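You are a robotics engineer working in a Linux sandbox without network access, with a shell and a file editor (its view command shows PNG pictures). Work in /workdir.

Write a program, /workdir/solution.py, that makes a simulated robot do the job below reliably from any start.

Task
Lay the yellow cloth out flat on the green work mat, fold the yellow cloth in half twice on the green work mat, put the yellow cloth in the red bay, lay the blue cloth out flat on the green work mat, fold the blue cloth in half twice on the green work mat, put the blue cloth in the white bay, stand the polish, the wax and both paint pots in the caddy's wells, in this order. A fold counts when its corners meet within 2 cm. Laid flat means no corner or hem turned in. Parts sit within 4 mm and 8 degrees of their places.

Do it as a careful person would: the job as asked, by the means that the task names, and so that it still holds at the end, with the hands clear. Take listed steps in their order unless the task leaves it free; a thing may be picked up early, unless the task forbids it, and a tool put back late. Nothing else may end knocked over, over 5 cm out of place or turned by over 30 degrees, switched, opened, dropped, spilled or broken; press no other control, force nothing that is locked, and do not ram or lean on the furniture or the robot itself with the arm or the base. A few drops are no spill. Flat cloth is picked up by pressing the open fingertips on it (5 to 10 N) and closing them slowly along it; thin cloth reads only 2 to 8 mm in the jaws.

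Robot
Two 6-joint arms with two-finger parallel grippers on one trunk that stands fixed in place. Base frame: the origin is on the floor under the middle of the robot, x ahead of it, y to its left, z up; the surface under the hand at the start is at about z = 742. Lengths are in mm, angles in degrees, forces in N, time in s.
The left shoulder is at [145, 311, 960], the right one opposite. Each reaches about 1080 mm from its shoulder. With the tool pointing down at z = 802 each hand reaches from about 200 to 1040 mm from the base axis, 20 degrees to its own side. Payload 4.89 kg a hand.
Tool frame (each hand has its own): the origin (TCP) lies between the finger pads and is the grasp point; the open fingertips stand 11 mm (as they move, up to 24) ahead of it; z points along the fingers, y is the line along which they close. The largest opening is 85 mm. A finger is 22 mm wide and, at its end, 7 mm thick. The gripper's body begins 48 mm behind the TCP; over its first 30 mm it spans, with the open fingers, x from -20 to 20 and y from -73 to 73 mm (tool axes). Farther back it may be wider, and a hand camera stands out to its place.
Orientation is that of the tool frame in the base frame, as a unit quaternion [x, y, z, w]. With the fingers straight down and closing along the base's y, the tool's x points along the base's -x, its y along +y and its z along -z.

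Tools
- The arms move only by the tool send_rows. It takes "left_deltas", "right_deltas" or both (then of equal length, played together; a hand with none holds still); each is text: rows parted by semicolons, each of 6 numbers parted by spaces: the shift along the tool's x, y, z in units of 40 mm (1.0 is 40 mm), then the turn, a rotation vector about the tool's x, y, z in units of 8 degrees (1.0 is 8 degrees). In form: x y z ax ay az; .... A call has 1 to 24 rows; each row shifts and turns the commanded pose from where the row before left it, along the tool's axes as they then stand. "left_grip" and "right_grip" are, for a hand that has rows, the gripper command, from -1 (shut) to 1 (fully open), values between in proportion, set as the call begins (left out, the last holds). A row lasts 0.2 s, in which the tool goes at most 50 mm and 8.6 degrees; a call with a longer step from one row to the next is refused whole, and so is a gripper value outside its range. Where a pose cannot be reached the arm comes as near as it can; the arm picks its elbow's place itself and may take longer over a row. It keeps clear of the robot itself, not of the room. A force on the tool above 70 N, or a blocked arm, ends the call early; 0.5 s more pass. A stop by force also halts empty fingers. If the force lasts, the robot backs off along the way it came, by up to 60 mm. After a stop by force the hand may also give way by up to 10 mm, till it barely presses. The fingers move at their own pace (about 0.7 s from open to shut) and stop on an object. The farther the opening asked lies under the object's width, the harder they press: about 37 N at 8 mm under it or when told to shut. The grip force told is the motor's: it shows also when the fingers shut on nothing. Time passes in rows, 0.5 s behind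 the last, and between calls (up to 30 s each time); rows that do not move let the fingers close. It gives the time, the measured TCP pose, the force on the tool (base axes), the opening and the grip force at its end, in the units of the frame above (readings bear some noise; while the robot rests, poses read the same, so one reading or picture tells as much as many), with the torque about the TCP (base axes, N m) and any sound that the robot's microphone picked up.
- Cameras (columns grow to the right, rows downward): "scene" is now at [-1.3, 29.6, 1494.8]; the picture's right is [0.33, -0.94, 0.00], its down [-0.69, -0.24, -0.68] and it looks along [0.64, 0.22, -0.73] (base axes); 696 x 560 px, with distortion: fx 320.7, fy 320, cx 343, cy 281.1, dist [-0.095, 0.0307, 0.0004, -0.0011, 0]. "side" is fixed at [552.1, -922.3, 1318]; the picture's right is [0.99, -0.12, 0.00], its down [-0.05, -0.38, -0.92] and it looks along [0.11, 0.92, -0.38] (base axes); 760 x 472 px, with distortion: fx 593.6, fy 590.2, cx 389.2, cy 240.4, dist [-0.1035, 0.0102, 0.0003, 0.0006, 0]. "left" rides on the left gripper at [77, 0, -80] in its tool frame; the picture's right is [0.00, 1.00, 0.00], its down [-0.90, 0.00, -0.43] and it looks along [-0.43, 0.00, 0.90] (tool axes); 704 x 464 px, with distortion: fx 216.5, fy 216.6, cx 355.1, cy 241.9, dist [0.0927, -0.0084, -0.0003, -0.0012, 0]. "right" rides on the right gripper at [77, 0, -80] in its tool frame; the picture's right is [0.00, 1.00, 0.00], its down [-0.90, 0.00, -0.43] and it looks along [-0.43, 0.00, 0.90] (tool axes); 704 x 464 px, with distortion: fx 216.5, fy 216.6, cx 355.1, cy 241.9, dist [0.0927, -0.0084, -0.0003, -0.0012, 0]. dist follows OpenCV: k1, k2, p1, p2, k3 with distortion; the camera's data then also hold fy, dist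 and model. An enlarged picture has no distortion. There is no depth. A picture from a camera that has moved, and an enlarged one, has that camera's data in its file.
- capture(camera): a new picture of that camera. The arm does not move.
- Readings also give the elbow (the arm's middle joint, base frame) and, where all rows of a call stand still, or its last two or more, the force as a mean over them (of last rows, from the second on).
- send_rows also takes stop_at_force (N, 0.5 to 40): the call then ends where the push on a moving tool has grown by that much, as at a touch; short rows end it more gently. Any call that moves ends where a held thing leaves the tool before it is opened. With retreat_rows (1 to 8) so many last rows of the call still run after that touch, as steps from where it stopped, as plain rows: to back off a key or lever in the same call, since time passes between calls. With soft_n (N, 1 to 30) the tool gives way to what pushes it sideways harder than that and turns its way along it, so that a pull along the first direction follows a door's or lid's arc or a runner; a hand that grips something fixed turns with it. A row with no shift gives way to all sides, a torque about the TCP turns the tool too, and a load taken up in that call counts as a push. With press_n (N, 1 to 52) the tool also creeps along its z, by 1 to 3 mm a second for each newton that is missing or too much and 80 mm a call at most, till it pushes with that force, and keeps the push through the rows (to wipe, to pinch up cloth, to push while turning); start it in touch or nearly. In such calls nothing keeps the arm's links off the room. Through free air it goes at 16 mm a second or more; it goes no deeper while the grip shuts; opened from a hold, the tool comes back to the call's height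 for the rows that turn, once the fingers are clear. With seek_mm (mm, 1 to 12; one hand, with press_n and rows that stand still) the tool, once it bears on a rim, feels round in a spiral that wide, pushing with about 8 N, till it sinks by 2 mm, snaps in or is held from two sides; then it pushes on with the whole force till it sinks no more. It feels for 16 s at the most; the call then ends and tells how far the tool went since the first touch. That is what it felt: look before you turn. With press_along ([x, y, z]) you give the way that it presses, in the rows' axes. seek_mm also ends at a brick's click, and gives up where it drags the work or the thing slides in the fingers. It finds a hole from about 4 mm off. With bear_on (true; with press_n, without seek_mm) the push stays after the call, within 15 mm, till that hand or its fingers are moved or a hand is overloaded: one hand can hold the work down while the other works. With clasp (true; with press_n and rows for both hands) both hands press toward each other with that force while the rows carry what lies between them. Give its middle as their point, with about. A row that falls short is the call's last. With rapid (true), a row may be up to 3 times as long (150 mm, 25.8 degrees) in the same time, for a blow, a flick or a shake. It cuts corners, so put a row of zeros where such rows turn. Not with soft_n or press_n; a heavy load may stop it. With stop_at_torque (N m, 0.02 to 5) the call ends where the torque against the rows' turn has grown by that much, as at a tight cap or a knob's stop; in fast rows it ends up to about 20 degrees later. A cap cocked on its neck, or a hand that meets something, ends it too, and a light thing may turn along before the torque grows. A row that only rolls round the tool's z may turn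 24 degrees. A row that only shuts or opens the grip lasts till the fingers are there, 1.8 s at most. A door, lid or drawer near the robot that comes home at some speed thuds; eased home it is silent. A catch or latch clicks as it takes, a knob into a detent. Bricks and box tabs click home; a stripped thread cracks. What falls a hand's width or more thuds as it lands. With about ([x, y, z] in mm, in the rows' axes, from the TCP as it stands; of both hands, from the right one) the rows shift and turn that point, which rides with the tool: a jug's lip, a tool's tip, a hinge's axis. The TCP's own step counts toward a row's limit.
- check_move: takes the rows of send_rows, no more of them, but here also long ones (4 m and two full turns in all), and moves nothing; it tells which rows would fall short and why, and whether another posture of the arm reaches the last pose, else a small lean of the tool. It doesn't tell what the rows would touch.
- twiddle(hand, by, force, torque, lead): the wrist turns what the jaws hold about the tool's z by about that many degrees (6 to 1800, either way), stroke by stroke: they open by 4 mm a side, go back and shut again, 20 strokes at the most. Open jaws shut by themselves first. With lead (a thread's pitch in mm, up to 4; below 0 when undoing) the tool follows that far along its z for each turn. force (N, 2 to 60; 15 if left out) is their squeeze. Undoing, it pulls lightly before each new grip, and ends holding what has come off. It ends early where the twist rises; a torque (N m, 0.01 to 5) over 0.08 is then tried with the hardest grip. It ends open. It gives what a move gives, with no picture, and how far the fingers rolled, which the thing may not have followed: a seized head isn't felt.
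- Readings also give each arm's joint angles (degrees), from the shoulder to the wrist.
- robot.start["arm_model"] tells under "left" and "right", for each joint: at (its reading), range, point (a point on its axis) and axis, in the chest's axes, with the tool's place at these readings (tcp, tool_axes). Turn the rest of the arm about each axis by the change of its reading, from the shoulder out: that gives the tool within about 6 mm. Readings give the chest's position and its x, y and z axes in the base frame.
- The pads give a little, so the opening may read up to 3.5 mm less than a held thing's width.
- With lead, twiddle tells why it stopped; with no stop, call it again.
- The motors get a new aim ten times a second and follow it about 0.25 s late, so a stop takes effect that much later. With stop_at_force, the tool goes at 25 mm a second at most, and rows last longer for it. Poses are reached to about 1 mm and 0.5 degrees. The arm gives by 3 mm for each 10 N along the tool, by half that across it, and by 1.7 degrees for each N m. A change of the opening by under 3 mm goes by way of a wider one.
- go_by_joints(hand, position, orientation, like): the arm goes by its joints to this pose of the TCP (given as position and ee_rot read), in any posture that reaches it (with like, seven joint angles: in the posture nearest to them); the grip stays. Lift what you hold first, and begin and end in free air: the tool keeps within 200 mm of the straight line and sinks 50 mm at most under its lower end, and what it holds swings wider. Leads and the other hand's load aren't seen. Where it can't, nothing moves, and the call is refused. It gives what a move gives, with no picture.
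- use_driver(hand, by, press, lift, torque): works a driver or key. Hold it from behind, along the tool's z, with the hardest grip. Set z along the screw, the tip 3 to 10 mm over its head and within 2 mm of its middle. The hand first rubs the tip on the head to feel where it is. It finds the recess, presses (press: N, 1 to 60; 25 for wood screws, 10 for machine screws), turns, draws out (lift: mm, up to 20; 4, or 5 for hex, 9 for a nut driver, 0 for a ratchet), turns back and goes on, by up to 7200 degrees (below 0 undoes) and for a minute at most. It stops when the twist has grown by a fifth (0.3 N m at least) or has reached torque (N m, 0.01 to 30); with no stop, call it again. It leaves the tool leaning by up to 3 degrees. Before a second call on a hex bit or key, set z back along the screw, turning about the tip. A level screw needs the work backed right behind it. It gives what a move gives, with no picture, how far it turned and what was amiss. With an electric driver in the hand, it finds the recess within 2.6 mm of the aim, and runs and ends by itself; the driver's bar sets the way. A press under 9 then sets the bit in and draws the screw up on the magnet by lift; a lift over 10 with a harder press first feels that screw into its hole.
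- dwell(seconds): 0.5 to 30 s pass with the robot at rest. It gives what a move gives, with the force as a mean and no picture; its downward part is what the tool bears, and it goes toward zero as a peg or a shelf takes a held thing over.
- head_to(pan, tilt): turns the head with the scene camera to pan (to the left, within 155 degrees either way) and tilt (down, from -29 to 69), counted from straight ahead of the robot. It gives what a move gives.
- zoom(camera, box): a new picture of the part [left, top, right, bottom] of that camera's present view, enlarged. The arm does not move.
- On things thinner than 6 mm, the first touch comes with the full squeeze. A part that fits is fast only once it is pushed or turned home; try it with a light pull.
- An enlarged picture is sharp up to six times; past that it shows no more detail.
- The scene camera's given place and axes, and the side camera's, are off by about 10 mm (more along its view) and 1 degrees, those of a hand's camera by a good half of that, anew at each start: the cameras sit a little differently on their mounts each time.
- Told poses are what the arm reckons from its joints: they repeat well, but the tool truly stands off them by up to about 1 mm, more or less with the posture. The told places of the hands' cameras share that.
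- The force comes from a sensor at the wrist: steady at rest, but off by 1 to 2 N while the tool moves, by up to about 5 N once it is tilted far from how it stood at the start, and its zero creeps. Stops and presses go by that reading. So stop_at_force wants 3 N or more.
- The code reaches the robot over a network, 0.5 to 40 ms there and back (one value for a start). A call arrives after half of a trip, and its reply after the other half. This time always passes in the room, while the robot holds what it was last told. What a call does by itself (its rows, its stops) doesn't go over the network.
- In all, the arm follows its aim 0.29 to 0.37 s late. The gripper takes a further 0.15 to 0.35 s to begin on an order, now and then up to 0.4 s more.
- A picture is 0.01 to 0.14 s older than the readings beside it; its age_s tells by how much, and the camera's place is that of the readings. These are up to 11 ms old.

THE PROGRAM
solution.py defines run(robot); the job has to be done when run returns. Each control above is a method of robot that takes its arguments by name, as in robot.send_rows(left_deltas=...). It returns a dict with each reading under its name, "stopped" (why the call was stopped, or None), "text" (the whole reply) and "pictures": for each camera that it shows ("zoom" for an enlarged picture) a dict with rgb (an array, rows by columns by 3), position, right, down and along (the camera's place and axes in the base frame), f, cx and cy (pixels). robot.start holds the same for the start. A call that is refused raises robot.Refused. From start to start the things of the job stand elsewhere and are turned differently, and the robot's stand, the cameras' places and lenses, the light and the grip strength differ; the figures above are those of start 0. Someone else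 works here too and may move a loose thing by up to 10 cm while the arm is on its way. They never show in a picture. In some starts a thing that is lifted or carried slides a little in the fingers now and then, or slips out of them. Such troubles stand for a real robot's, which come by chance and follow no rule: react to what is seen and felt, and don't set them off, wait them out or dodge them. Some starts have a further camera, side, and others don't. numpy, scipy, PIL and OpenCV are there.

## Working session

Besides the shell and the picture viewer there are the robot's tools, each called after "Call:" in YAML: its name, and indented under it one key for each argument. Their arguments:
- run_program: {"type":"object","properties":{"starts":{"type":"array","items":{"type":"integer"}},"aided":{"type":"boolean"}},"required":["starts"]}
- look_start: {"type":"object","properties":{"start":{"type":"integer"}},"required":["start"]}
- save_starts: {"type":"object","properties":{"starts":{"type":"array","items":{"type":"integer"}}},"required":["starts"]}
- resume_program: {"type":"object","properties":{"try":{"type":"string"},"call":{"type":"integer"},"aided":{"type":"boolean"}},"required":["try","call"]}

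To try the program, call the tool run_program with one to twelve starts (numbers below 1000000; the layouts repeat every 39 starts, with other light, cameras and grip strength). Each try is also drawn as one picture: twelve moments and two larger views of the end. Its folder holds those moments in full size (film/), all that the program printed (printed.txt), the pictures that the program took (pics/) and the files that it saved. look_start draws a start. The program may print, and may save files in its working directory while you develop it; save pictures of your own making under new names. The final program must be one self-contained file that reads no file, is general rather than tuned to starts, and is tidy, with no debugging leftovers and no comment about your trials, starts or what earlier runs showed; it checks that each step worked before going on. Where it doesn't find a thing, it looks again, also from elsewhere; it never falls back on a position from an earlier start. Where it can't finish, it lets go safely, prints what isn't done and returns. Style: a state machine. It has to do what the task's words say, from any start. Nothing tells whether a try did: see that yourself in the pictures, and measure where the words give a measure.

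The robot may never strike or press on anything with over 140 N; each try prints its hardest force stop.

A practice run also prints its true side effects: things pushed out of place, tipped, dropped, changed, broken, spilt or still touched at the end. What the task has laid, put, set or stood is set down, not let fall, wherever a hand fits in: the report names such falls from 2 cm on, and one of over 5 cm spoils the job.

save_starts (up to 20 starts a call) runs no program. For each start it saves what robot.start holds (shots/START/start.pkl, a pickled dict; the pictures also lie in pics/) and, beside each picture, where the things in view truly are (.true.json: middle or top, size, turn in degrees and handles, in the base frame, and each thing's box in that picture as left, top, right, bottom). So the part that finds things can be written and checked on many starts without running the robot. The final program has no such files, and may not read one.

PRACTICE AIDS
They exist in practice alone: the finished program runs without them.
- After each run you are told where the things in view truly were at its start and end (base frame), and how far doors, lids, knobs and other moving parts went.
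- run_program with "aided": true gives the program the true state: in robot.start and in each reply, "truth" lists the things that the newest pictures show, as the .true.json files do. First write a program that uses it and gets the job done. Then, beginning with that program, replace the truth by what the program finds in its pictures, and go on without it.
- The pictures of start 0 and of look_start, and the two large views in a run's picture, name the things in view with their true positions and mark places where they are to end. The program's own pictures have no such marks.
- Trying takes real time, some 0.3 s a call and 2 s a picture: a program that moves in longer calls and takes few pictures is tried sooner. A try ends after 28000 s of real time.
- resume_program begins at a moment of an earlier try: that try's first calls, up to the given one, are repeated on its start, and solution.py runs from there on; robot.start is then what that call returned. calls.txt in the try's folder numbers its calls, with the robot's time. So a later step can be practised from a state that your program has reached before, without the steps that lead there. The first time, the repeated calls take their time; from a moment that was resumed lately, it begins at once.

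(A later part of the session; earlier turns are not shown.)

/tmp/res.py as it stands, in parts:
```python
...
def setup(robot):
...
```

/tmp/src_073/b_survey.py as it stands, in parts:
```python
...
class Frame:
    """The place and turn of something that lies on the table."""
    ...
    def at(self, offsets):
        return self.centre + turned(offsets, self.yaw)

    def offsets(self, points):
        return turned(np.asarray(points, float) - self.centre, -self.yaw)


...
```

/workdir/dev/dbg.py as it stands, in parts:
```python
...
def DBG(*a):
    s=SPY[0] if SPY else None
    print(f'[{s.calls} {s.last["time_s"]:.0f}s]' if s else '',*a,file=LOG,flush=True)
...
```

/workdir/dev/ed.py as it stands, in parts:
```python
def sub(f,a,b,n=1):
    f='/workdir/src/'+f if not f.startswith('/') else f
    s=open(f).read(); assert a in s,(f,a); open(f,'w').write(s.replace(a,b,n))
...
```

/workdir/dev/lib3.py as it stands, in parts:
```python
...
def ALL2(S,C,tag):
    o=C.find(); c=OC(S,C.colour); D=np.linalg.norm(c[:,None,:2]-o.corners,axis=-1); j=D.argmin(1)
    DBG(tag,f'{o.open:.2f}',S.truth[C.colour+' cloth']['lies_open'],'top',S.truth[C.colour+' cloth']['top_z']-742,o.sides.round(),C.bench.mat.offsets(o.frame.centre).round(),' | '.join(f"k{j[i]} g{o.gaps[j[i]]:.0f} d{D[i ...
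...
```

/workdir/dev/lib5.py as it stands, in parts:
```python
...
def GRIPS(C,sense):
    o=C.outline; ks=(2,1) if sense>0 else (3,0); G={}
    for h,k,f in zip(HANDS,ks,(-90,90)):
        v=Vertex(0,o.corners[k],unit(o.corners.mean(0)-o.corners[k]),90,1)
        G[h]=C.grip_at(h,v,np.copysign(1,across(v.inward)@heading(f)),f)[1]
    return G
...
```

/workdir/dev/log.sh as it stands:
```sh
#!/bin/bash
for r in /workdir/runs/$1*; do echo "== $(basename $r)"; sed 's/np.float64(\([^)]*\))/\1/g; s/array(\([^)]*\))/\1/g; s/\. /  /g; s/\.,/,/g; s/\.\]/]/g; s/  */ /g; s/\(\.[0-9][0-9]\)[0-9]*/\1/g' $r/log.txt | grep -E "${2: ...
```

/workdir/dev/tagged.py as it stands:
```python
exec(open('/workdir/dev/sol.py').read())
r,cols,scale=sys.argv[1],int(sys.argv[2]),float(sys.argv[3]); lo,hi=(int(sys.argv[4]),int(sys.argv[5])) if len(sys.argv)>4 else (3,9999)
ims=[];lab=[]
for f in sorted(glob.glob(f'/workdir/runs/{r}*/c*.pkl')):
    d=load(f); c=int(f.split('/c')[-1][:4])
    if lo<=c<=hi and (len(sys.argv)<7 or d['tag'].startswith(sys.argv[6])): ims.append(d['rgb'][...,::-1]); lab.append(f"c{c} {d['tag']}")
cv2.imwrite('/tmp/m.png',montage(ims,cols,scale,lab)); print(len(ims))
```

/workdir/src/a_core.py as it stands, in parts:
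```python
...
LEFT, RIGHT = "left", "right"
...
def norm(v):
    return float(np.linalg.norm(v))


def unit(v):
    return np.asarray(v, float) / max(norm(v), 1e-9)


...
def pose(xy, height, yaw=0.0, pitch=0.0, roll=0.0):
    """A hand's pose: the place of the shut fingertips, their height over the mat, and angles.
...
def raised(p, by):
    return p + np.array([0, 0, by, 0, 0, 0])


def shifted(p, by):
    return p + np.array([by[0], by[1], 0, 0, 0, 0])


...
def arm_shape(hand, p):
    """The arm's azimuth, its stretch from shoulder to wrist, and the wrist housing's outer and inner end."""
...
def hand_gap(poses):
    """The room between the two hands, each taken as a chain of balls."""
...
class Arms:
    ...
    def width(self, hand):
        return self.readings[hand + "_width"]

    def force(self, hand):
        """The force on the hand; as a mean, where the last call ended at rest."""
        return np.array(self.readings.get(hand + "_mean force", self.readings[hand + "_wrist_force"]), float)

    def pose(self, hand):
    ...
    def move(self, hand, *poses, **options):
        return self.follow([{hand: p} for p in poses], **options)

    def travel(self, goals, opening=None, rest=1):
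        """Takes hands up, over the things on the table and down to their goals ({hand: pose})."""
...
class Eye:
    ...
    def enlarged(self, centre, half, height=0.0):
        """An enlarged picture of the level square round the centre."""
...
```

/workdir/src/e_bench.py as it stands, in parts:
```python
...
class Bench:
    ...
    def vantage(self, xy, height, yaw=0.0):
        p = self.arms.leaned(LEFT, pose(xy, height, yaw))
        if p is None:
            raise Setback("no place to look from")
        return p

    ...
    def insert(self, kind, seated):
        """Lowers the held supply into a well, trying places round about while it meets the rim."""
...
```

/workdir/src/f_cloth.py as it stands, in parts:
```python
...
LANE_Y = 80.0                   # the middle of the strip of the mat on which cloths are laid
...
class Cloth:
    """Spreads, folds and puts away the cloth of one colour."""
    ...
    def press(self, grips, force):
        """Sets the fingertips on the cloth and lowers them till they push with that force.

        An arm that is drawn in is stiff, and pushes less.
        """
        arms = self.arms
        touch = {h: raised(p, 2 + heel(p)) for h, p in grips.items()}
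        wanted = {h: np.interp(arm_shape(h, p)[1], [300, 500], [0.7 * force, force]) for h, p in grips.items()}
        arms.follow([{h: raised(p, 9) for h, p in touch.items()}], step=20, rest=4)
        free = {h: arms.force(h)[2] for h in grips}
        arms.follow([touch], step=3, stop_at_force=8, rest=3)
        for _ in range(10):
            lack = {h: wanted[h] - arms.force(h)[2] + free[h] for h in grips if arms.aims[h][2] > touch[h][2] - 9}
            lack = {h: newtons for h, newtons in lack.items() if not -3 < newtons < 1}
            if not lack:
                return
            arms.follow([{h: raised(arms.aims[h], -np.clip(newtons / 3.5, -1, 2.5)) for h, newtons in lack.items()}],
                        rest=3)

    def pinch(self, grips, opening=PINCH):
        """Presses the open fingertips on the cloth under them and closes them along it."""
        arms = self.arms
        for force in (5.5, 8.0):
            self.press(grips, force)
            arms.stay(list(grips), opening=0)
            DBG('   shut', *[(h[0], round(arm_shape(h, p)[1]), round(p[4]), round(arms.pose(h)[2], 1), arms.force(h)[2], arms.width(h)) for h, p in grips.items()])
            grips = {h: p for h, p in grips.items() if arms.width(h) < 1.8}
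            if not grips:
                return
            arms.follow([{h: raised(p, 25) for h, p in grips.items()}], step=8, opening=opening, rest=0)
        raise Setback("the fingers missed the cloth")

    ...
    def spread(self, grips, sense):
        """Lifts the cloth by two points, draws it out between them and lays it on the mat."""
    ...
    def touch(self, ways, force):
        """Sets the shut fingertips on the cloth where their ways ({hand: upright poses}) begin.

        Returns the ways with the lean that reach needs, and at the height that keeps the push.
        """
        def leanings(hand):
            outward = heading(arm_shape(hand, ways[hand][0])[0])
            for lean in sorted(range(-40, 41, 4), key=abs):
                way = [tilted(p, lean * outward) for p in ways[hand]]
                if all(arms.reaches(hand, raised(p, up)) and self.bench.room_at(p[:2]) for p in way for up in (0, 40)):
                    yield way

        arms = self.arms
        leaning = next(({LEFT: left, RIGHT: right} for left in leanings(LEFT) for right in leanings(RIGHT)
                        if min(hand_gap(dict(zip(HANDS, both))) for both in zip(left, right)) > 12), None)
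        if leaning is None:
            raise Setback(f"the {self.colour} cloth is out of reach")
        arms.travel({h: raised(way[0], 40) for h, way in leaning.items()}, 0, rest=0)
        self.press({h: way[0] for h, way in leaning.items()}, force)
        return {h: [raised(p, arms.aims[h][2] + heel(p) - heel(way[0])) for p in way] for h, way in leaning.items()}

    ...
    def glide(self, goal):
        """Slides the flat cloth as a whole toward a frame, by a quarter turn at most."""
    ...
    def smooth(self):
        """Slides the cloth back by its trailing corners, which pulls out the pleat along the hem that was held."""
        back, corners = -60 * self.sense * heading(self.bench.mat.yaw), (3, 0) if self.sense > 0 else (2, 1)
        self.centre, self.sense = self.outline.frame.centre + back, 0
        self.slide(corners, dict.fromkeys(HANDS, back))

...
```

View /tmp/m.png

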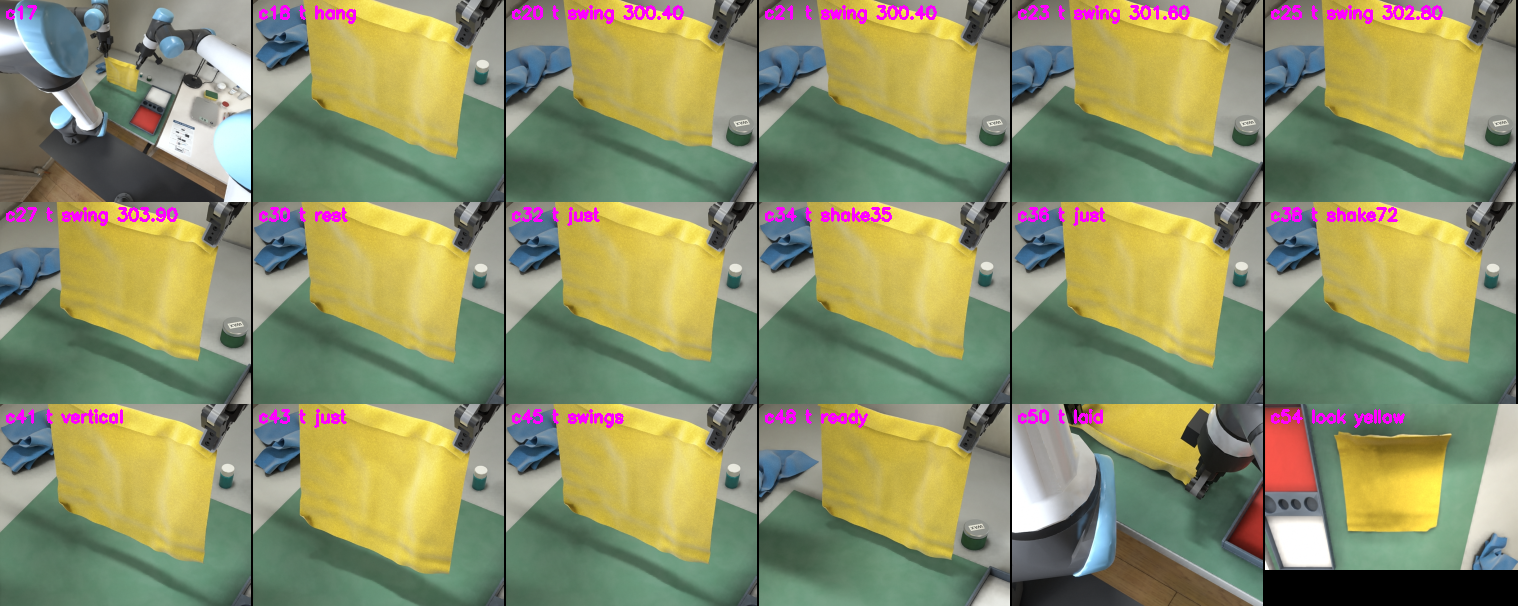

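```bash
cd /workdir && T(){ awk -v a=$2 -v b=$3 '$1>=a && $1<=b' runs/$1/trace.txt | sed "s/{.*} ->/->/; s/  */ /g" | cut -c1-150; echo; }; T 080_start14 390 398; T 080_start26 164 173; T 080_start9 188 194;  T 080_start26 346 353; grep -A1 -E '^\[(349|350) ' runs/080_start26/log.txt | cut -c1-400
```

```text
390 794.9 l 6 [ 0. 0. 29.] -> [485.9 481.9 11.8] F [0.0, 0.3, 0.1] m -0.04 w 0.0 
390 794.9 r 6 [ 1.6 1.2 28. ] -> [545.9 286.9 13.6] F [-0.9, -0.4, 0.4] m 0.46 w 0.0 
391 796.8 l 6 [0. 0. 9.] -> [485.8 482. 2.6] F [0.3, 0.2, 0.0] m -0.01 w 0.0 
391 796.8 r 6 [0.5 0.4 9. ] -> [545.9 286.9 4.8] F [-1.0, -0.4, 0.3] m 0.26 w 0.0 
392 798.3 l 4 [0. 0. 0.7] -> [485.7 482.1 1.7] F [0.3, 0.3, -0.3] m -0.13 w 0.0 
392 798.3 r 4 [0.1 0. 1.1] -> [545.9 286.9 3. ] F [-0.8, -0.7, 0.1] m 0.28 w 0.0 
393 799.8 l 4 [0. 0. 0.7] -> [485.8 482.1 1.3] F [0.1, 0.2, 1.5] m 1.06 w 0.0 
393 799.8 r 4 [0.1 0. 1. ] -> [545.7 286.9 1.8] F [-0.9, -0.5, 0.4] m 0.4 w 0.0 
394 801.3 l 4 [0. 0. 0.4] -> [485.8 482.1 1.3] F [0.5, -0.1, 1.4] m 1.41 w 0.0 
394 801.3 r 4 [0.1 0. 1. ] -> [545.9 286.8 1.1] F [-0.8, -0.7, 0.2] m 0.32 w 0.0 
395 802.8 l 4 [0. 0. 0.3] -> [485.8 482.1 1.2] F [0.0, 0.0, 2.8] m 2.37 w 0.0 
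395 802.8 r 4 [0.1 0. 1. ] -> [545.9 286.9 0.7] F [-0.8, -0.4, 1.7] m 1.55 w 0.0 
396 804.3 r 4 [0. 0. 0.7] -> [545.9 286.9 0.7] F [-0.9, -0.3, 3.1] m 2.88 w 0.0 
397 805.8 r 4 [0. 0. 0.3] -> [545.9 286.9 0.7] F [-0.7, -0.3, 3.1] m 3.12 w 0.0 
398 811.4 l 24 [ 37.8 104.3 -30. ] -> [553.3 571.2 30.1] F [0.1, -0.2, -0.5] m - w 0.0 
398 811.4 r 24 [-45.9 128.1 -29. ] -> [456.2 389.1 28. ] F [-1.2, -0.6, -0.3] m - w 0.0 

164 306.2 l 6 [ 0. 0. 29.] -> [590.8 423.8 12.6] F [0.3, -0.5, -0.3] m -0.36 w 0.0 
164 306.2 r 6 [ 5.5 -4.3 24.4] -> [431.3 288.3 15.6] F [0.9, -0.5, 0.6] m 0.55 w 0.0 
165 308.0 l 6 [0. 0. 9.] -> [590.7 424. 4. ] F [0.2, -0.4, -1.0] m -0.37 w 0.0 
165 308.0 r 6 [ 2. -1.5 8.7] -> [431.3 288.6 6. ] F [1.0, -0.4, 0.4] m 0.4 w 0.0 
166 309.5 l 4 [0. 0. 0.9] -> [590.8 424.1 3. ] F [0.3, -0.8, -1.2] m -1.14 w 0.0 
166 309.5 r 4 [ 0.2 -0.2 1. ] -> [431.2 288.4 5. ] F [1.1, -0.3, 0.5] m 0.49 w 0.0 
167 310.9 l 4 [0. 0. 1.1] -> [590.9 423.9 1.8] F [0.4, -1.3, -1.1] m -1.18 w 0.0 
167 310.9 r 4 [ 0.2 -0.2 1. ] -> [431.4 288.5 3.9] F [1.0, -0.4, 0.9] m 0.84 w 0.0 
168 312.3 l 4 [0. 0. 1.1] -> [590.7 424. 1.2] F [0.1, -0.9, 0.2] m 0.4 w 0.0 
168 312.3 r 4 [ 0.2 -0.2 0.9] -> [431.3 288.3 3.1] F [1.2, -1.0, 1.4] m 1.48 w 0.0 
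169 313.8 l 4 [0. 0. 0.7] -> [590.8 423.9 1.1] F [-0.5, -1.1, 2.0] m 2.12 w 0.0 
169 313.8 r 4 [ 0.2 -0.1 0.7] -> [431.3 288.2 3.1] F [1.8, -0.8, 1.4] m 1.53 w 0.0 
170 315.2 r 4 [ 0.2 -0.1 0.7] -> [431.2 288.2 2.9] F [1.8, -0.4, 3.1] m 3.02 w 0.0 
171 316.6 r 4 [ 0.1 -0. 0.3] -> [431.2 288.2 2.9] F [1.8, -0.9, 5.1] m 4.66 w 0.0 
172 322.1 l 24 [122.5 -72.2 0. ] -> [500.1 532.6 1.1] F [1.7, -0.4, 2.4] m - w 0.0 
172 322.1 r 24 [-81.1 -29.6 21.3] -> [510.8 323.9 3.8] F [-0.1, -1.4, 4.0] m - w 0.0 
173 325.9 l 16 [ 65.7 -15.8 -30. ] -> [437. 557.9 30.6] F [0.6, -1.0, -1.1] m - w 0.0 
173 325.9 r 16 [-77.2 -54.6 -4.1] -> [565.9 395.6 30.7] F [1.5, -0.6, 0.2] m - w 0.0 

188 372.0 l 6 [ 0. 0. 29.] -> [639.5 313.9 11.6] F [0.6, -0.4, 0.6] m 0.67 w 0.0 
188 372.0 r 6 [ 0. 0. 29.] -> [538.1 137.8 11.8] F [-0.5, 0.6, -0.1] m -0.15 w 0.0 
189 373.8 l 6 [0. 0. 9.] -> [639.6 313.9 2.7] F [0.2, -0.4, 1.2] m 1.01 w 0.0 
189 373.8 r 6 [0. 0. 9.] -> [538. 137.6 2.9] F [0.1, 0.4, 0.7] m 0.53 w 0.0 
190 375.3 l 4 [0. 0. 0.9] -> [639.6 313.9 2.7] F [0.4, -0.2, 1.1] m 1.05 w 0.0 
190 375.3 r 4 [0. 0. 0.8] -> [538. 137.6 2. ] F [0.3, 0.8, 0.3] m 0.44 w 0.0 
191 376.8 l 4 [0. 0. 0.9] -> [639.5 314.1 1.6] F [0.4, -0.7, 1.2] m 1.05 w 0.0 
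191 376.8 r 4 [0. 0. 0.8] -> [537.9 137.8 1. ] F [0.3, 0.8, 1.5] m 1.26 w 0.0 
192 378.2 l 4 [0. 0. 0.9] -> [639.6 314.1 1.3] F [-0.7, -0.3, 3.7] m 3.46 w 0.0 
192 378.2 r 4 [0. 0. 0.6] -> [537.9 137.8 1. ] F [0.3, 0.7, 1.1] m 1.14 w 0.0 
193 379.7 r 4 [0. 0. 0.6] -> [537.9 137.8 0.9] F [1.1, 1.1, 2.8] m 2.82 w 0.0 
194 384.0 l 18 [ 50.1 -71.4 -30. ] -> [554.9 324.4 29.7] F [0.2, -0.4, 0.0] m - w 0.0 
194 384.0 r 18 [-41.2 -77. -30. ] -> [623. 133.2 30. ] F [0.0, 1.0, -0.5] m - w 0.0 

346 695.6 l 1 [0. 0. 0.] -> [615.2 415.9 12.6] F [-0.9, -0.1, -0.7] m -0.7 w 2.0 
346 695.6 r 1 [0. 0. 0.] -> [497. 405.6 8.3] F [1.2, -0.6, -1.5] m -1.59 w 2.0 
347 697.1 l 1 [ 0. -2. -3.5] -> [615.1 416. 16.9] F [-1.7, -0.2, -0.2] m - w 16.0 
347 697.1 r 1 [ 0. -2.8 -2.8] -> [496.9 405.7 12.5] F [1.2, -0.8, -1.6] m - w 16.0 
348 698.3 l 3 [0. 0. 0.] -> [615.1 416. 16.9] F [-1.6, -0.2, -0.3] m -0.05 w 16.0 
348 698.3 r 3 [0. 0. 0.] -> [496.9 405.7 12.5] F [1.2, -0.7, -1.7] m -1.79 w 16.0 
349 700.0 l 5 [ 0. -12.5 -51.6] -> [619.1 430.4 68.1] F [-1.4, -0.6, -0.9] m - w 16.0 
349 700.0 r 5 [ 0. -17.7 -47.7] -> [475.9 405.9 58.8] F [2.1, -0.8, -2.1] m - w 16.0 
350 701.6 l 16 [ -1.2 -115.9 -102.8] -> [619.3 430.4 113.1] F [-1.4, 0.2, -0.3] m - w 85.2 
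350 701.6 r 16 [ 507.3 -193.7 -88. ] -> [476. 405.6 103. ] F [0.7, -1.1, -2.6] m - w 85.2 
351 702.5 l 15 [ -0. -129.4 -186.1] -> [619.4 430.4 113. ] F [-0.4, 0.0, -0.4] m - w 85.2 
351 702.5 r 15 [ 506.9 -161.7 -56.6] -> [476. 405.7 105.3] F [1.0, -0.3, -1.7] m - w 85.2 
352 703.5 l 15 [ 0.1 -129.4 -186.2] -> [618.5 425. 129.7] F [-0.9, -0.1, 0.0] m - w 85.2 
352 703.5 r 15 [ 507. -160.1 -54.9] -> [475.9 405.6 105.3] F [0.8, -0.4, -1.7] m - w 85.2 
353 707.2 l 15 [ 0.7 -116.1 -174.7] -> [608.6 356.8 330.6] F [-0.1, -0.1, -0.4] m - w 85.2 
353 707.2 r 15 [ 506.9 -160.1 -54.9] -> [ 428.5 -124.9 200.5] F [1.2, 0.1, -0.1] m - w 85.2 

[350 702s]       TEXT ['right hand out of reach, approached as far as the arm can: row 2 (row 2: the arm would meet the other arm; short by 5.0 mm and 0.0 degrees)']
[350 702s]    SHORT left [609.4 357.4 200.    0.    0.    0. ] [  6.7  61.5 -83.7 -15.2  -0.3 -29.7]
[350 702s]    SHORT right [ 430.  -125.2  200.    50.     0.     0. ] [ 63.  530.8 -89.9  39.8   0.1 -45.3]
[350 702s] SETBACK check_square an arm fell short of its aim (array([616., 419., 116., -15.,  -0., -30.]), 85.2) (array([493., 406., 110.,  90.,   0., -45.]), 85.2)
[351 702s]       TEXT ['right hand out of reach, approached as far as the arm can: row 1 (row 1: the arm would meet the other arm; short by 3.0 mm and 0.0 degrees)']
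```

```bash
cd /workdir && cat dev/ed.py; cp -r src /tmp/src_080; python3 - <<'E'
import sys; sys.path.insert(0,'dev')
s=open('src/f_cloth.py').read()
old=s[s.index("        arms = self.arms\n        leaning = next("):s.index("        if leaning is None:")]
new='''        arms = self.arms
        tries = (dict(zip(ways, leaned)) for leaned in itertools.product(*map(leanings, ways)))
        leaning = next((tried for tried in tries if len(tried) == 1
                        or min(hand_gap(dict(zip(tried, both))) for both in zip(*tried.values())) > 12), None)
'''
s=s.replace(old,new); open('src/f_cloth.py','w').write(s)
E
cat > dev/e47.py <<'E'
def DRAG(S,C,h,start,shift,force,extra=0,n=3):
    A=C.arms; p=pose(start,0,0 if h==LEFT else 60)
    if h==RIGHT: A.travel({LEFT:C.bench.vantage(C.bench.mat.at([0,330]),150)},rest=0)
    a,b=[raised(q,-extra) for q in C.touch({h:[p,shifted(p,shift)]},force)[h]]; log=[(A.pose(h)[2],A.force(h))]
    for s in np.linspace(0,1,n+1)[1:]:
        A.move(h,a+s*(b-a),step=7,rest=3); log.append((A.pose(h)[2],A.force(h)))
        if h==RIGHT: S.tag='t'; C.bench.eye.enlarged(C.bench.mat.at([-60,300]),110); S.tag=''
    DBG('  drag',h,shift,round(arm_shape(h,a)[1]),*[f'{z:.1f}{f}' for z,f in log]); A.move(h,raised(b,30),rest=0); C.centre=C.outline.frame.centre+shift
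def SCRAPE(S,C,jut,force,extra):
    mat=C.bench.mat; o=C.outline; c=o.frame.centre; y=mat.offsets(o.corners[2:])[:,1].min()
    d=np.array([-60-mat.offsets(c)[0],309+jut-y])
    if norm(d)>15:
        DRAG(S,C,LEFT,c+unit(d)*(o.half[1]-jut-15),d,force,extra); o=ALL2(S,C,'out'); DBG('   moved',o.frame.centre-c,o.frame.yaw)
    DRAG(S,C,RIGHT,o.frame.centre-[0,o.half[1]-25],np.array([0,LANE_Y-mat.offsets(o.frame.centre)[1]]),3.5,0.7,6); return ALL2(S,C,'scraped')
def run(robot):
    S,A,B=setup(robot); C=Cloth(B,'yellow'); C.centre=B.mat.at([0,80]); ALL2(S,C,'before')
    o=SCRAPE(S,C,42,3.5,0.7)
    G={h:shifted(p,[-22,0]) for h,p in GRIPS(C,1).items()}; C.spread(G,1); o=ALL2(S,C,'hem')
    C.glide(Frame(o.frame.centre,o.frame.yaw+90)); o=ALL2(S,C,'turned')
    o=SCRAPE(S,C,55,3.5,0)
E
dev/mk.sh /tmp/res.py dev/lib3.py dev/lib5.py dev/e47.py
```

```text
def sub(f,a,b,n=1):
    f='/workdir/src/'+f if not f.startswith('/') else f
    s=open(f).read(); assert a in s,(f,a); open(f,'w').write(s.replace(a,b,n))
def between(f,a,b,new):
    f='/workdir/src/'+f if not f.startswith('/') else f
    s=open(f).read(); i=s.index(a); j=s.index(b,i+1) if b else len(s); open(f,'w').write(s[:i]+new+s[j:])
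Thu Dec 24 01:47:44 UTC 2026
```

Call:
resume_program:
  try: "073_start12"
  call: 143
  aided: true

```text
start 12: the program crashed; ended at 355 s after 53 calls; force stops 0; side effects: pk yellow cloth is still touched; picture: runs/083_start12/film.png
truly, at the start (base frame, mm): yellow cloth middle [425.0, 711.0, 754.0], its own corners [[379.0, 789.0, 741.0], [395.0, 702.0, 741.0], [444.0, 616.0, 741.0], [548.0, 722.0, 744.0]], 32% lying open; green work mat top [490.0, 295.0, 742.0], turned -90.0 degrees; red bay top [389.0, 103.0, 746.0], turned -90.0 degrees; blue cloth middle [694.0, 679.0, 755.0], its own corners [[597.0, 716.0, 749.0], [680.0, 655.0, 741.0], [820.0, 611.0, 741.0], [679.0, 782.0, 745.0]], 38% lying open; white bay top [617.0, 103.0, 746.0], turned -90.0 degrees; polish bottle middle [427.0, 443.0, 786.0], turned 62.0 degrees; wax tin middle [425.0, 355.0, 760.0], turned 136.0 degrees; paint pot middle [649.0, 417.0, 762.0], turned -49.0 degrees; paint pot middle [522.0, 295.0, 762.0], turned -166.0 degrees; polishing caddy middle [503.0, 103.0, 752.0], turned -90.0 degrees; instruction sheet middle [385.0, -150.0, 750.0], its own corners [[273.0, -87.0, 750.0], [288.0, -235.0, 750.0], [497.0, -213.0, 750.0], [482.0, -66.0, 750.0]], 100% lying open
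truly, at the end (base frame, mm): yellow cloth middle [449.0, 377.0, 744.0], its own corners [[557.0, 250.0, 746.0], [544.0, 476.0, 743.0], [333.0, 510.0, 743.0], [323.0, 255.0, 743.0]], 90% lying open; green work mat top [490.0, 295.0, 742.0], turned -90.0 degrees; red bay top [389.0, 103.0, 746.0], turned -90.0 degrees; blue cloth middle [694.0, 679.0, 755.0], its own corners [[597.0, 716.0, 749.0], [680.0, 655.0, 741.0], [820.0, 611.0, 741.0], [679.0, 782.0, 745.0]], 38% lying open; white bay top [617.0, 103.0, 746.0], turned -90.0 degrees; polish bottle middle [765.0, 485.0, 784.0], turned 63.0 degrees; wax tin middle [765.0, 244.0, 758.0], turned 135.0 degrees; paint pot middle [766.0, 404.0, 760.0], turned -49.0 degrees; paint pot middle [766.0, 325.0, 760.0], turned -166.0 degrees; polishing caddy middle [503.0, 103.0, 752.0], turned -90.0 degrees; instruction sheet middle [385.0, -150.0, 750.0], its own corners [[273.0, -87.0, 750.0], [288.0, -235.0, 750.0], [497.0, -213.0, 750.0], [482.0, -66.0, 750.0]], 100% lying open
truly, parts that move: parts scale tare button slides from 0 (shut) to 2 (open) mm: -0 at the start, -0 to -0 on the way, -0 at the end
Traceback (most recent call last):
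  File "solution.py", line 1767, in run
    G={h:shifted(p,[-22,0]) for h,p in GRIPS(C,1).items()}; C.spread(G,1); o=ALL2(S,C,'hem')
                                                            ~~~~~~~~^^^^^
  File "solution.py", line 1149, in spread
    self.pick_up(grips, start.at([205 * sense, 0]))
    ~~~~~~~~~~~~^^^^^^^^^^^^^^^^^^^^^^^^^^^^^^^^^^^
  File "solution.py", line 1064, in pick_up
    self.pinch(grips)
    ~~~~~~~~~~^^^^^^^
  File "solution.py", line 1058, in pinch
    raise Setback("the fingers missed the cloth")
<run_path>.Setback: the fingers missed the cloth
```

```bash
cd /workdir; dev/log.sh 083; python3 dev/tagged.py 083_start12 6 0.36 3 999
```

```text
== 083_start12
[3 271s] before 1.03 0.97 top 7.0 [253 259 255 258] [42 79] k1 g0 d3 z5 | k2 g17 d30 z1 | k3 g0 d1 z1 | k0 g5 d4 z1
[12 290s] drag left [-102.1 151.2] 313 1.1[-0.8 0.4 2 ] 1.2[ 0.7 -1.4 4.7] 1.2[ 0.4 -1.1 3.6] 1.1[-0.4 -0.7 3.8]
[15 294s] out 1.02 0.97 top 7.0 [249 257 256 258] [-52 218] k1 g1 d3 z6 | k2 g18 d29 z-1 | k3 g1 d2 z-1 | k0 g5 d4 z1
[15 294s] moved [-93.7 138.9] -5.41
[34 320s] drag right [ 0 -138.1] 784 1.9[0.6 0.1 2.8] 2.0[0.5 1.5 4.7] 1.8[0.4 1.9 5.5] 2.0[0.1 1.6 4.7] 2.0[0.3 1.5 4.9] 2.0[0.4 1.8 5.6] 2.0[0.1 1.6 5.1]
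[37 324s] scraped 1.02 0.97 top 11.0 [252 262 253 256] [-55 86] k1 g1 d2 z6 | k2 g14 d21 z1 | k3 g0 d1 z1 | k0 g4 d3 z1
[45 342s] shut ('l', 358, 0, 1.7, 4.55, 2.0) ('r', 699, 0, 1.2, 5.77, 1.4)
[52 354s] shut ('r', 699, 0, 1.5, 8.98, 1.7)
9
```

View /tmp/m.png

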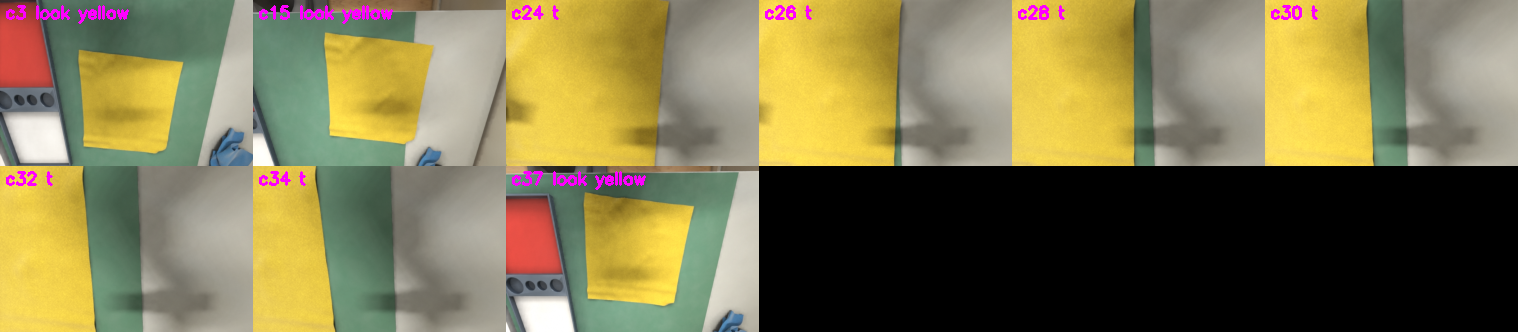

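```bash
cd /workdir && cat > /tmp/w.py <<'E'
import re,glob,collections
H=collections.Counter()
for r in sorted(glob.glob('/workdir/runs/080*')):
    for l in open(r+'/log.txt'):
        l=re.sub(r'np.float64\(([^)]*)\)',r'\1',l)
        if ' shut ' in l:
            ts=[eval(m) for m in re.findall(r'\([^)]*\)',l)]
            for t in ts: H[round(t[-1]*5)/5]+=1
            if any(t[-1]<1.8 for t in ts): print(r[-2:],l.split(']')[0].split()[0],[t for t in ts if t[-1]<1.8],end=' ; ')
print(); print(sorted(H.items()))
E
python3 /tmp/w.py
```

```text
15 [64 [('l', 260, 0, 0.7, 5.46, 1.6)] ; 15 [85 [('r', 620, 0, 2.2, 8.23, 1.6)] ; 15 [92 [('r', 620, 0, 2.2, 8.28, 1.6)] ; 15 [107 [('r', 630, 0, 2.3, 5.85, 1.3)] ; 15 [504 [('l', 289, 0, 1.2, 9.88, 1.6)] ; 16 [116 [('l', 224, 0, 1.9, 10.65, 1.3)] ; 16 [182 [('r', 500, 0, 1.3, 6.05, 1.6)] ; 16 [283 [('l', 273, 0, 1.3, 8.94, 1.6), ('r', 700, 0, 0.9, 6.23, 1.6)] ; 16 [290 [('l', 273, 0, 2.1, 10.51, 1.6)] ; 16 [390 [('l', 274, 0, 1.6, 7.87, 1.6)] ; 16 [396 [('l', 274, 0, 1.3, 7.73, 1.6)] ; 16 [442 [('l', 483, 0, 1.1, 3.79, 1.6)] ; 16 [449 [('l', 483, 0, 1.2, 7.24, 1.6)] ; 16 [499 [('r', 607, 0, 1.1, 6.31, 1.6)] ; 21 [82 [('l', 447, 0, 1.3, 6.08, 1.7), ('r', 775, 0, 2.0, 6.54, 1.7)] ; 21 [108 [('r', 800, 4, 2.3, 6.53, 1.1)] ; 21 [117 [('r', 800, 4, 2.7, 9.96, 1.7)] ; 21 [169 [('l', 540, 0, 1.5, 6.86, 1.7)] ; 26 [184 [('l', 445, 0, 1.3, 5.67, 1.2)] ; 26 [209 [('r', 795, 0, 3.1, 4.98, 0.0)] ; 26 [217 [('r', 795, 0, 3.3, 6.21, 1.5)] ; 26 [525 [('l', 459, 0, 1.5, 4.0, 1.2)] ; 26 [533 [('l', 459, 0, 1.5, 8.53, 1.2)] ; 27 [64 [('l', 218, 0, 1.6, 3.13, 1.1)] ; 27 [70 [('l', 218, 0, 1.8, 5.89, 0.4)] ; 27 [519 [('r', 742, 0, 1.5, 6.0, 1.4)] ; 33 [98 [('l', 322, 0, 2.3, 4.11, 1.7), ('r', 796, -4, 2.3, 6.82, 1.4)] ; 33 [125 [('r', 675, 0, 1.8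, 8.13, 1.7)] ; 33 [280 [('r', 746, 0, 1.3, 6.29, 1.4)] ; 33 [338 [('r', 783, 0, 1.6, 6.21, 1.7)] ; 35 [193 [('l', 435, 0, 2.1, 5.38, 0.0)] ; 35 [213 [('r', 645, 0, 1.9, 7.23, 1.5)] ; 37 [82 [('l', 531, 0, 2.1, 6.34, 1.1)] ; 37 [297 [('l', 600, 0, 1.6, 6.9, 0.3)] ; t4 [83 [('r', 649, 0, 2.3, 6.14, 1.6)] ; t4 [233 [('r', 707, 0, 1.4, 6.82, 1.6)] ; t9 [99 [('r', 669, 0, 1.9, 4.67, 0.0)] ; t9 [107 [('r', 669, 0, 2.6, 8.5, 0.0)] ; 
[(0.0, 4), (0.4, 2), (1.2, 8), (1.4, 3), (1.6, 24), (1.8, 1), (2.0, 90), (2.2, 20), (2.4, 113), (2.6, 13), (2.8, 30), (3.0, 1), (3.2, 15), (3.6, 13), (3.8, 2), (4.0, 9), (4.8, 3), (5.2, 1), (6.0, 1), (6.4, 1), (6.6, 1), (7.6, 1), (8.4, 2), (10.4, 1), (10.8, 1)]
```

```bash
cd /workdir && python3 - <<'E'
import sys; sys.path.insert(0,'dev')
from ed import *
sub('f_cloth.py',"for force in (5.5, 8.0):","for force, least in ((5.5, 1.35), (8.0, 1.0)):")
sub('f_cloth.py',"if arms.width(h) < 1.8}","if arms.width(h) < least}")
sub('/workdir/dev/e47.py',"    o=SCRAPE(S,C,42,3.5,0.7)\n","")
sub('/workdir/dev/e47.py',"shifted(p,[-22,0]) for h,p in GRIPS(C,1).items()}; C.spread(G,1)","shifted(p,[25,0]) for h,p in GRIPS(C,-1).items()}; C.spread(G,-1)")
sub('/workdir/dev/e47.py',"C.glide(Frame(o.frame.centre,o.frame.yaw+90))","C.smooth(); o=ALL2(S,C,'smoothed'); C.glide(Frame(o.frame.centre,o.frame.yaw-90))")
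sub('/workdir/dev/e47.py',"55,3.5,0)","55,3.5,0.7)")
sub('/workdir/dev/e47.py',"[-60,300]),110","[-60,270]),160")
E
dev/mk.sh /tmp/res.py dev/lib3.py dev/lib5.py dev/e47.py
```

```text
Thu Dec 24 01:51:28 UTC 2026
```

Call:
resume_program:
  try: "073_start12"
  call: 143
  aided: true

```text
start 12: the program ran to its end; ended at 414 s after 75 calls; force stops 0; side effects: none; picture: runs/084_start12/film.png
truly, at the start (base frame, mm): yellow cloth middle [425.0, 711.0, 754.0], its own corners [[379.0, 789.0, 741.0], [395.0, 702.0, 741.0], [444.0, 616.0, 741.0], [548.0, 722.0, 744.0]], 32% lying open; green work mat top [490.0, 295.0, 742.0], turned -90.0 degrees; red bay top [389.0, 103.0, 746.0], turned -90.0 degrees; blue cloth middle [694.0, 679.0, 755.0], its own corners [[597.0, 716.0, 749.0], [680.0, 655.0, 741.0], [820.0, 611.0, 741.0], [679.0, 782.0, 745.0]], 38% lying open; white bay top [617.0, 103.0, 746.0], turned -90.0 degrees; polish bottle middle [427.0, 443.0, 786.0], turned 62.0 degrees; wax tin middle [425.0, 355.0, 760.0], turned 136.0 degrees; paint pot middle [649.0, 417.0, 762.0], turned -49.0 degrees; paint pot middle [522.0, 295.0, 762.0], turned -166.0 degrees; polishing caddy middle [503.0, 103.0, 752.0], turned -90.0 degrees; instruction sheet middle [385.0, -150.0, 750.0], its own corners [[273.0, -87.0, 750.0], [288.0, -235.0, 750.0], [497.0, -213.0, 750.0], [482.0, -66.0, 750.0]], 100% lying open
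truly, at the end (base frame, mm): yellow cloth middle [437.0, 389.0, 744.0], its own corners [[345.0, 261.0, 743.0], [582.0, 339.0, 753.0], [522.0, 544.0, 743.0], [306.0, 427.0, 743.0]], 89% lying open; green work mat top [490.0, 295.0, 742.0], turned -90.0 degrees; red bay top [389.0, 103.0, 746.0], turned -90.0 degrees; blue cloth middle [694.0, 679.0, 755.0], its own corners [[597.0, 716.0, 749.0], [680.0, 655.0, 741.0], [820.0, 611.0, 741.0], [679.0, 782.0, 745.0]], 38% lying open; white bay top [617.0, 103.0, 746.0], turned -90.0 degrees; polish bottle middle [765.0, 485.0, 784.0], turned 63.0 degrees; wax tin middle [765.0, 244.0, 758.0], turned 135.0 degrees; paint pot middle [766.0, 404.0, 760.0], turned -49.0 degrees; paint pot middle [766.0, 325.0, 760.0], turned -166.0 degrees; instruction sheet middle [385.0, -150.0, 750.0], its own corners [[273.0, -87.0, 750.0], [288.0, -235.0, 750.0], [497.0, -213.0, 750.0], [482.0, -66.0, 750.0]], 100% lying open; parts scale tare button middle [579.0, -305.0, 769.0], slid to -0.0 (shut 0.0, open 2.0); polishing caddy middle [503.0, 103.0, 752.0], turned -90.0 degrees; parts scale middle [665.0, -250.0, 759.0], turned -90.0 degrees; art brush middle [650.0, -392.0, 755.0], turned -1.0 degrees; art brush middle [665.0, -420.0, 755.0], turned 2.0 degrees
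truly, parts that move: parts scale tare button slides from 0 (shut) to 2 (open) mm: -0 at the start, -0 to -0 on the way, -0 at the end
```

```bash
cd /workdir; dev/log.sh 084; python3 dev/tagged.py 084_start12 6 0.36 3 999
```

```text
== 084_start12
[3 271s] before 1.03 0.97 top 7.0 [253 259 255 258] [42 79] k1 g0 d3 z5 | k2 g17 d30 z1 | k3 g0 d1 z1 | k0 g5 d4 z1
[12 291s] shut ('l', 295, 0, 1.4, 7.26, 2.0) ('r', 675, 0, 1.3, 7.75, 2.4)
[19 310s] hem 0.78 0.74 top 26.0 [184 261 195 258] [-18 81] k1 g1 d15 z1 | k2 g4 d16 z5 | k3 g0 d33 z1 | k0 g0 d26 z1
[28 328s] smoothed 0.89 0.83 top 13.0 [215 258 231 260] [22 81] k1 g1 d15 z1 | k2 g4 d16 z3 | k3 g4 d13 z1 | k0 g4 d24 z1
[40 355s] turned 0.84 0.79 top 26.0 [263 217 259 185] [ -1 101] k0 g1 d14 z1 | k1 g3 d17 z9 | k2 g2 d11 z1 | k3 g4 d35 z1
[50 378s] drag left [-58.8 230.4] 301 0.9[-0.7 0.5 2.1] 1.1[-0.4 -1.7 5.5] 1.5[-0.7 -1.7 5.3] -0.3[-0.2 -1.3 4.9]
[53 381s] out 0.79 0.76 top 23.0 [258 191 253 182] [-51 300] k0 g1 d13 z1 | k1 g5 d15 z4 | k2 g1 d18 z12 | k3 g0 d42 z1
[53 381s] moved [-49.8 199 ] 16.63
[72 409s] drag right [ 0 -220.2] 803 5.6[-0.3 -0.4 2 ] 5.5[-0.3 1.1 3.6] 5.5[-0.4 0.5 1.8] 5.5[-0.1 0.7 2.9] 5.6[-0.4 0.8 2.4] 5.5[-0.3 0.5 2.7] 5.8[-0.5 -0.3 0.4]
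[75 414s] scraped 0.94 0.89 top 15.0 [259 228 257 203] [-55 101] k0 g1 d14 z1 | k1 g0 d16 z11 | k2 g2 d3 z1 | k3 g0 d23 z1
12
```

View /tmp/m.png

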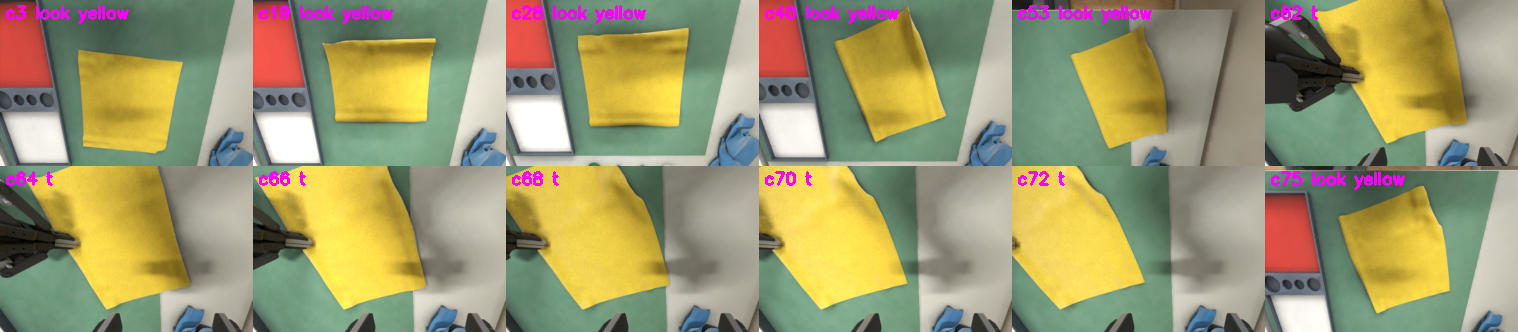

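```bash
cd /workdir && cat > /tmp/chain.py <<'E'
import numpy as np
def sim(ways,L,N=10,dt=0.002):
    P=[(w,tau,c,l) for w in ways for tau,c,l in ((.05,1.5,1),(.1,3,1),(.16,4,1),(.1,3,.85),(.1,3,1.15))]
    T=np.arange(0,max(len(w) for w in ways)*.2+.6,dt); M=len(P)
    aim=np.array([[np.interp(T,np.arange(len(w))*.2,np.array(w)[:,k]) for k in (0,1)] for w,_,_,_ in P]).transpose(2,0,1)
    tau,c,l=[np.array([p[i] for p in P])[:,None] for i in (1,2,3)]; seg=L*l/N
    h=aim[0].copy(); x=h[:,None]-np.stack([0*seg*np.arange(N+1),seg*np.arange(N+1)],-1); v=0*x
    land=np.full((M,3),np.nan); far=np.zeros((M,2))+999
    for a in aim:
        h+=(a-h)*dt/tau; v[...,1]-=9810*dt; v*=1-c[...,None]*dt; y=x+v*dt
        for it in range(12):
            for o in (0,1):
                y[:,0]=h; A=y[:,o:-1:2]; B=y[:,o+1::2]; d=B-A; n=np.linalg.norm(d,axis=-1,keepdims=True); e=d*(1-seg[...,None]/n)/2; A+=e; B-=e
        pen=np.maximum(-y[...,1],0); y[...,1]+=pen; y[...,0]-=np.clip(y[...,0]-x[...,0],-.33*pen,.33*pen)
        v=(y-x)/dt; x=y; d=x[:,-3]-x[:,-1]; new=(pen[:,-3:].max(1)>0)&np.isnan(land[:,0])
        land[new]=np.c_[np.degrees(np.arctan2(d[:,0],d[:,1])),x[:,-1,0],v[:,-1,0]][new]
        k=x[:,-1,0]<far[:,0]; far[k]=x[k,-1]
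    for i,w in enumerate(ways):
        print(w); print('   ',' | '.join(f'a{land[j,0]:.0f} x{land[j,1]:.0f} v{land[j,2]:.0f} far{far[j,0]:.0f},{far[j,1]:.0f} slack{L*l[j,0]-(h[j,0]-x[j,-1,0]):.0f}' for j in range(5*i,5*i+5)))
if __name__=='__main__':
  sim([[(0,265),(105,265),(195,160),(260,75),(295,30),(305,18)],
     [(0,265),(140,255),(230,140),(280,50),(305,18)],
     [(200,280),(100,280),(0,280),(90,255),(170,140),(225,45),(250,18)],
     [(200,280),(100,280),(0,270),(90,180),(170,70),(225,28),(250,18)],
     [(160,280),(80,280),(0,275),(110,210),(195,95),(240,32),(250,18)],
     [(240,280),(120,280),(0,275),(110,210),(195,95),(240,32),(250,18)]],225)
  sim([[(0,160),(90,150),(150,60),(175,20),(180,12)],
     [(80,160),(0,160),(80,130),(135,40),(160,16),(165,12)],
     [(80,160),(0,160),(80,90),(135,25),(160,14),(165,12)],
     [(120,160),(80,160),(0,160),(80,80),(130,25),(150,12)]],125)
  sim([[(0,385),(120,380),(235,295),(320,180),(365,70),(375,20)],[(0,385),(140,375),(250,280),(325,155),(365,50),(375,20)],
       [(200,385),(100,385),(0,385),(120,365),(225,265),(300,140),(345,45),(360,20)]],330)
E
time python3 /tmp/chain.py
```

```text
[(0, 265), (105, 265), (195, 160), (260, 75), (295, 30), (305, 18)]
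    a52 x66 v776 far0,40 slack45 | a36 x57 v602 far0,40 slack26 | a27 x53 v457 far0,40 slack10 | a20 x110 v655 far0,74 slack35 | a36 x13 v204 far0,6 slack7
[(0, 265), (140, 255), (230, 140), (280, 50), (305, 18)]
    a76 x94 v875 far0,40 slack61 | a51 x70 v632 far0,40 slack41 | a38 x61 v536 far0,40 slack26 | a33 x119 v860 far0,74 slack53 | a52 x24 v360 far0,6 slack44
[(200, 280), (100, 280), (0, 280), (90, 255), (170, 140), (225, 45), (250, 18)]
    a76 x14 v957 far-96,123 slack55 | a52 x4 v545 far-57,77 slack29 | a39 x10 v409 far-19,44 slack20 | a42 x50 v898 far-52,117 slack46 | a64 x-37 v279 far-60,34 slack22
[(200, 280), (100, 280), (0, 270), (90, 180), (170, 70), (225, 28), (250, 18)]
    a114 x-31 v613 far-93,54 slack6 | a73 x-43 v215 far-51,8 slack4 | a1 x20 v-501 far11,0 slack49 | a68 x-6 v448 far-48,54 slack5 | a-14 x69 v-688 far17,0 slack56
[(160, 280), (80, 280), (0, 275), (110, 210), (195, 95), (240, 32), (250, 18)]
    a106 x15 v707 far-75,77 slack47 | a72 x-4 v323 far-40,38 slack28 | a50 x-1 v205 far-8,14 slack15 | a60 x36 v579 far-37,80 slack35 | a-9 x35 v-587 far-3,0 slack72
[(240, 280), (120, 280), (0, 275), (110, 210), (195, 95), (240, 32), (250, 18)]
    a115 x20 v732 far-99,105 slack51 | a72 x-7 v511 far-56,58 slack29 | a56 x-4 v194 far-15,20 slack16 | a63 x34 v838 far-52,99 slack36 | a-13 x48 v-817 far-31,0 slack22
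[(0, 160), (90, 150), (150, 60), (175, 20), (180, 12)]
    a41 x74 v644 far0,35 slack53 | a24 x65 v479 far0,35 slack30 | a18 x59 v449 far0,35 slack23 | a7 x99 v479 far0,54 slack30 | a40 x35 v377 far0,16 slack25
[(80, 160), (0, 160), (80, 130), (135, 40), (160, 16), (165, 12)]
    a86 x31 v611 far-33,59 slack13 | a47 x21 v433 far-15,43 slack13 | a32 x26 v331 far3,28 slack10 | a33 x49 v512 far-13,63 slack23 | a64 x-0 v227 far-16,22 slack7
[(80, 160), (0, 160), (80, 90), (135, 25), (160, 14), (165, 12)]
    a115 x15 v471 far-31,30 slack3 | a70 x-0 v287 far-13,14 slack3 | a47 x6 v78 far5,4 slack3 | a49 x21 v495 far-12,38 slack3 | a-27 x37 v-444 far16,0 slack32
[(120, 160), (80, 160), (0, 160), (80, 80), (130, 25), (150, 12)]
    a118 x9 v605 far-46,35 slack14 | a74 x-6 v339 far-22,14 slack3 | a49 x1 v62 far-0,3 slack3 | a58 x16 v461 far-19,38 slack7 | a-15 x23 v-499 far-1,0 slack32
[(0, 385), (120, 380), (235, 295), (320, 180), (365, 70), (375, 20)]
    a48 x96 v817 far0,55 slack131 | a37 x79 v609 far0,55 slack89 | a30 x71 v513 far0,55 slack70 | a23 x156 v643 far0,104 slack113 | a25 x4 v124 far0,5 slack82
[(0, 385), (140, 375), (250, 280), (325, 155), (365, 50), (375, 20)]
    a60 x102 v860 far0,55 slack127 | a44 x78 v716 far0,55 slack55 | a35 x68 v476 far0,55 slack64 | a26 x149 v867 far0,104 slack101 | a28 x5 v132 far0,5 slack78
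[(200, 385), (100, 385), (0, 385), (120, 365), (225, 265), (300, 140), (345, 45), (360, 20)]
    a77 x33 v790 far-106,143 slack57 | a53 x19 v717 far-55,79 slack59 | a42 x23 v458 far-10,42 slack43 | a39 x85 v936 far-53,139 slack65 | a66 x-34 v273 far-54,17 slack105
real	0m1.633s
user	0m1.705s
sys	0m0.016s
```

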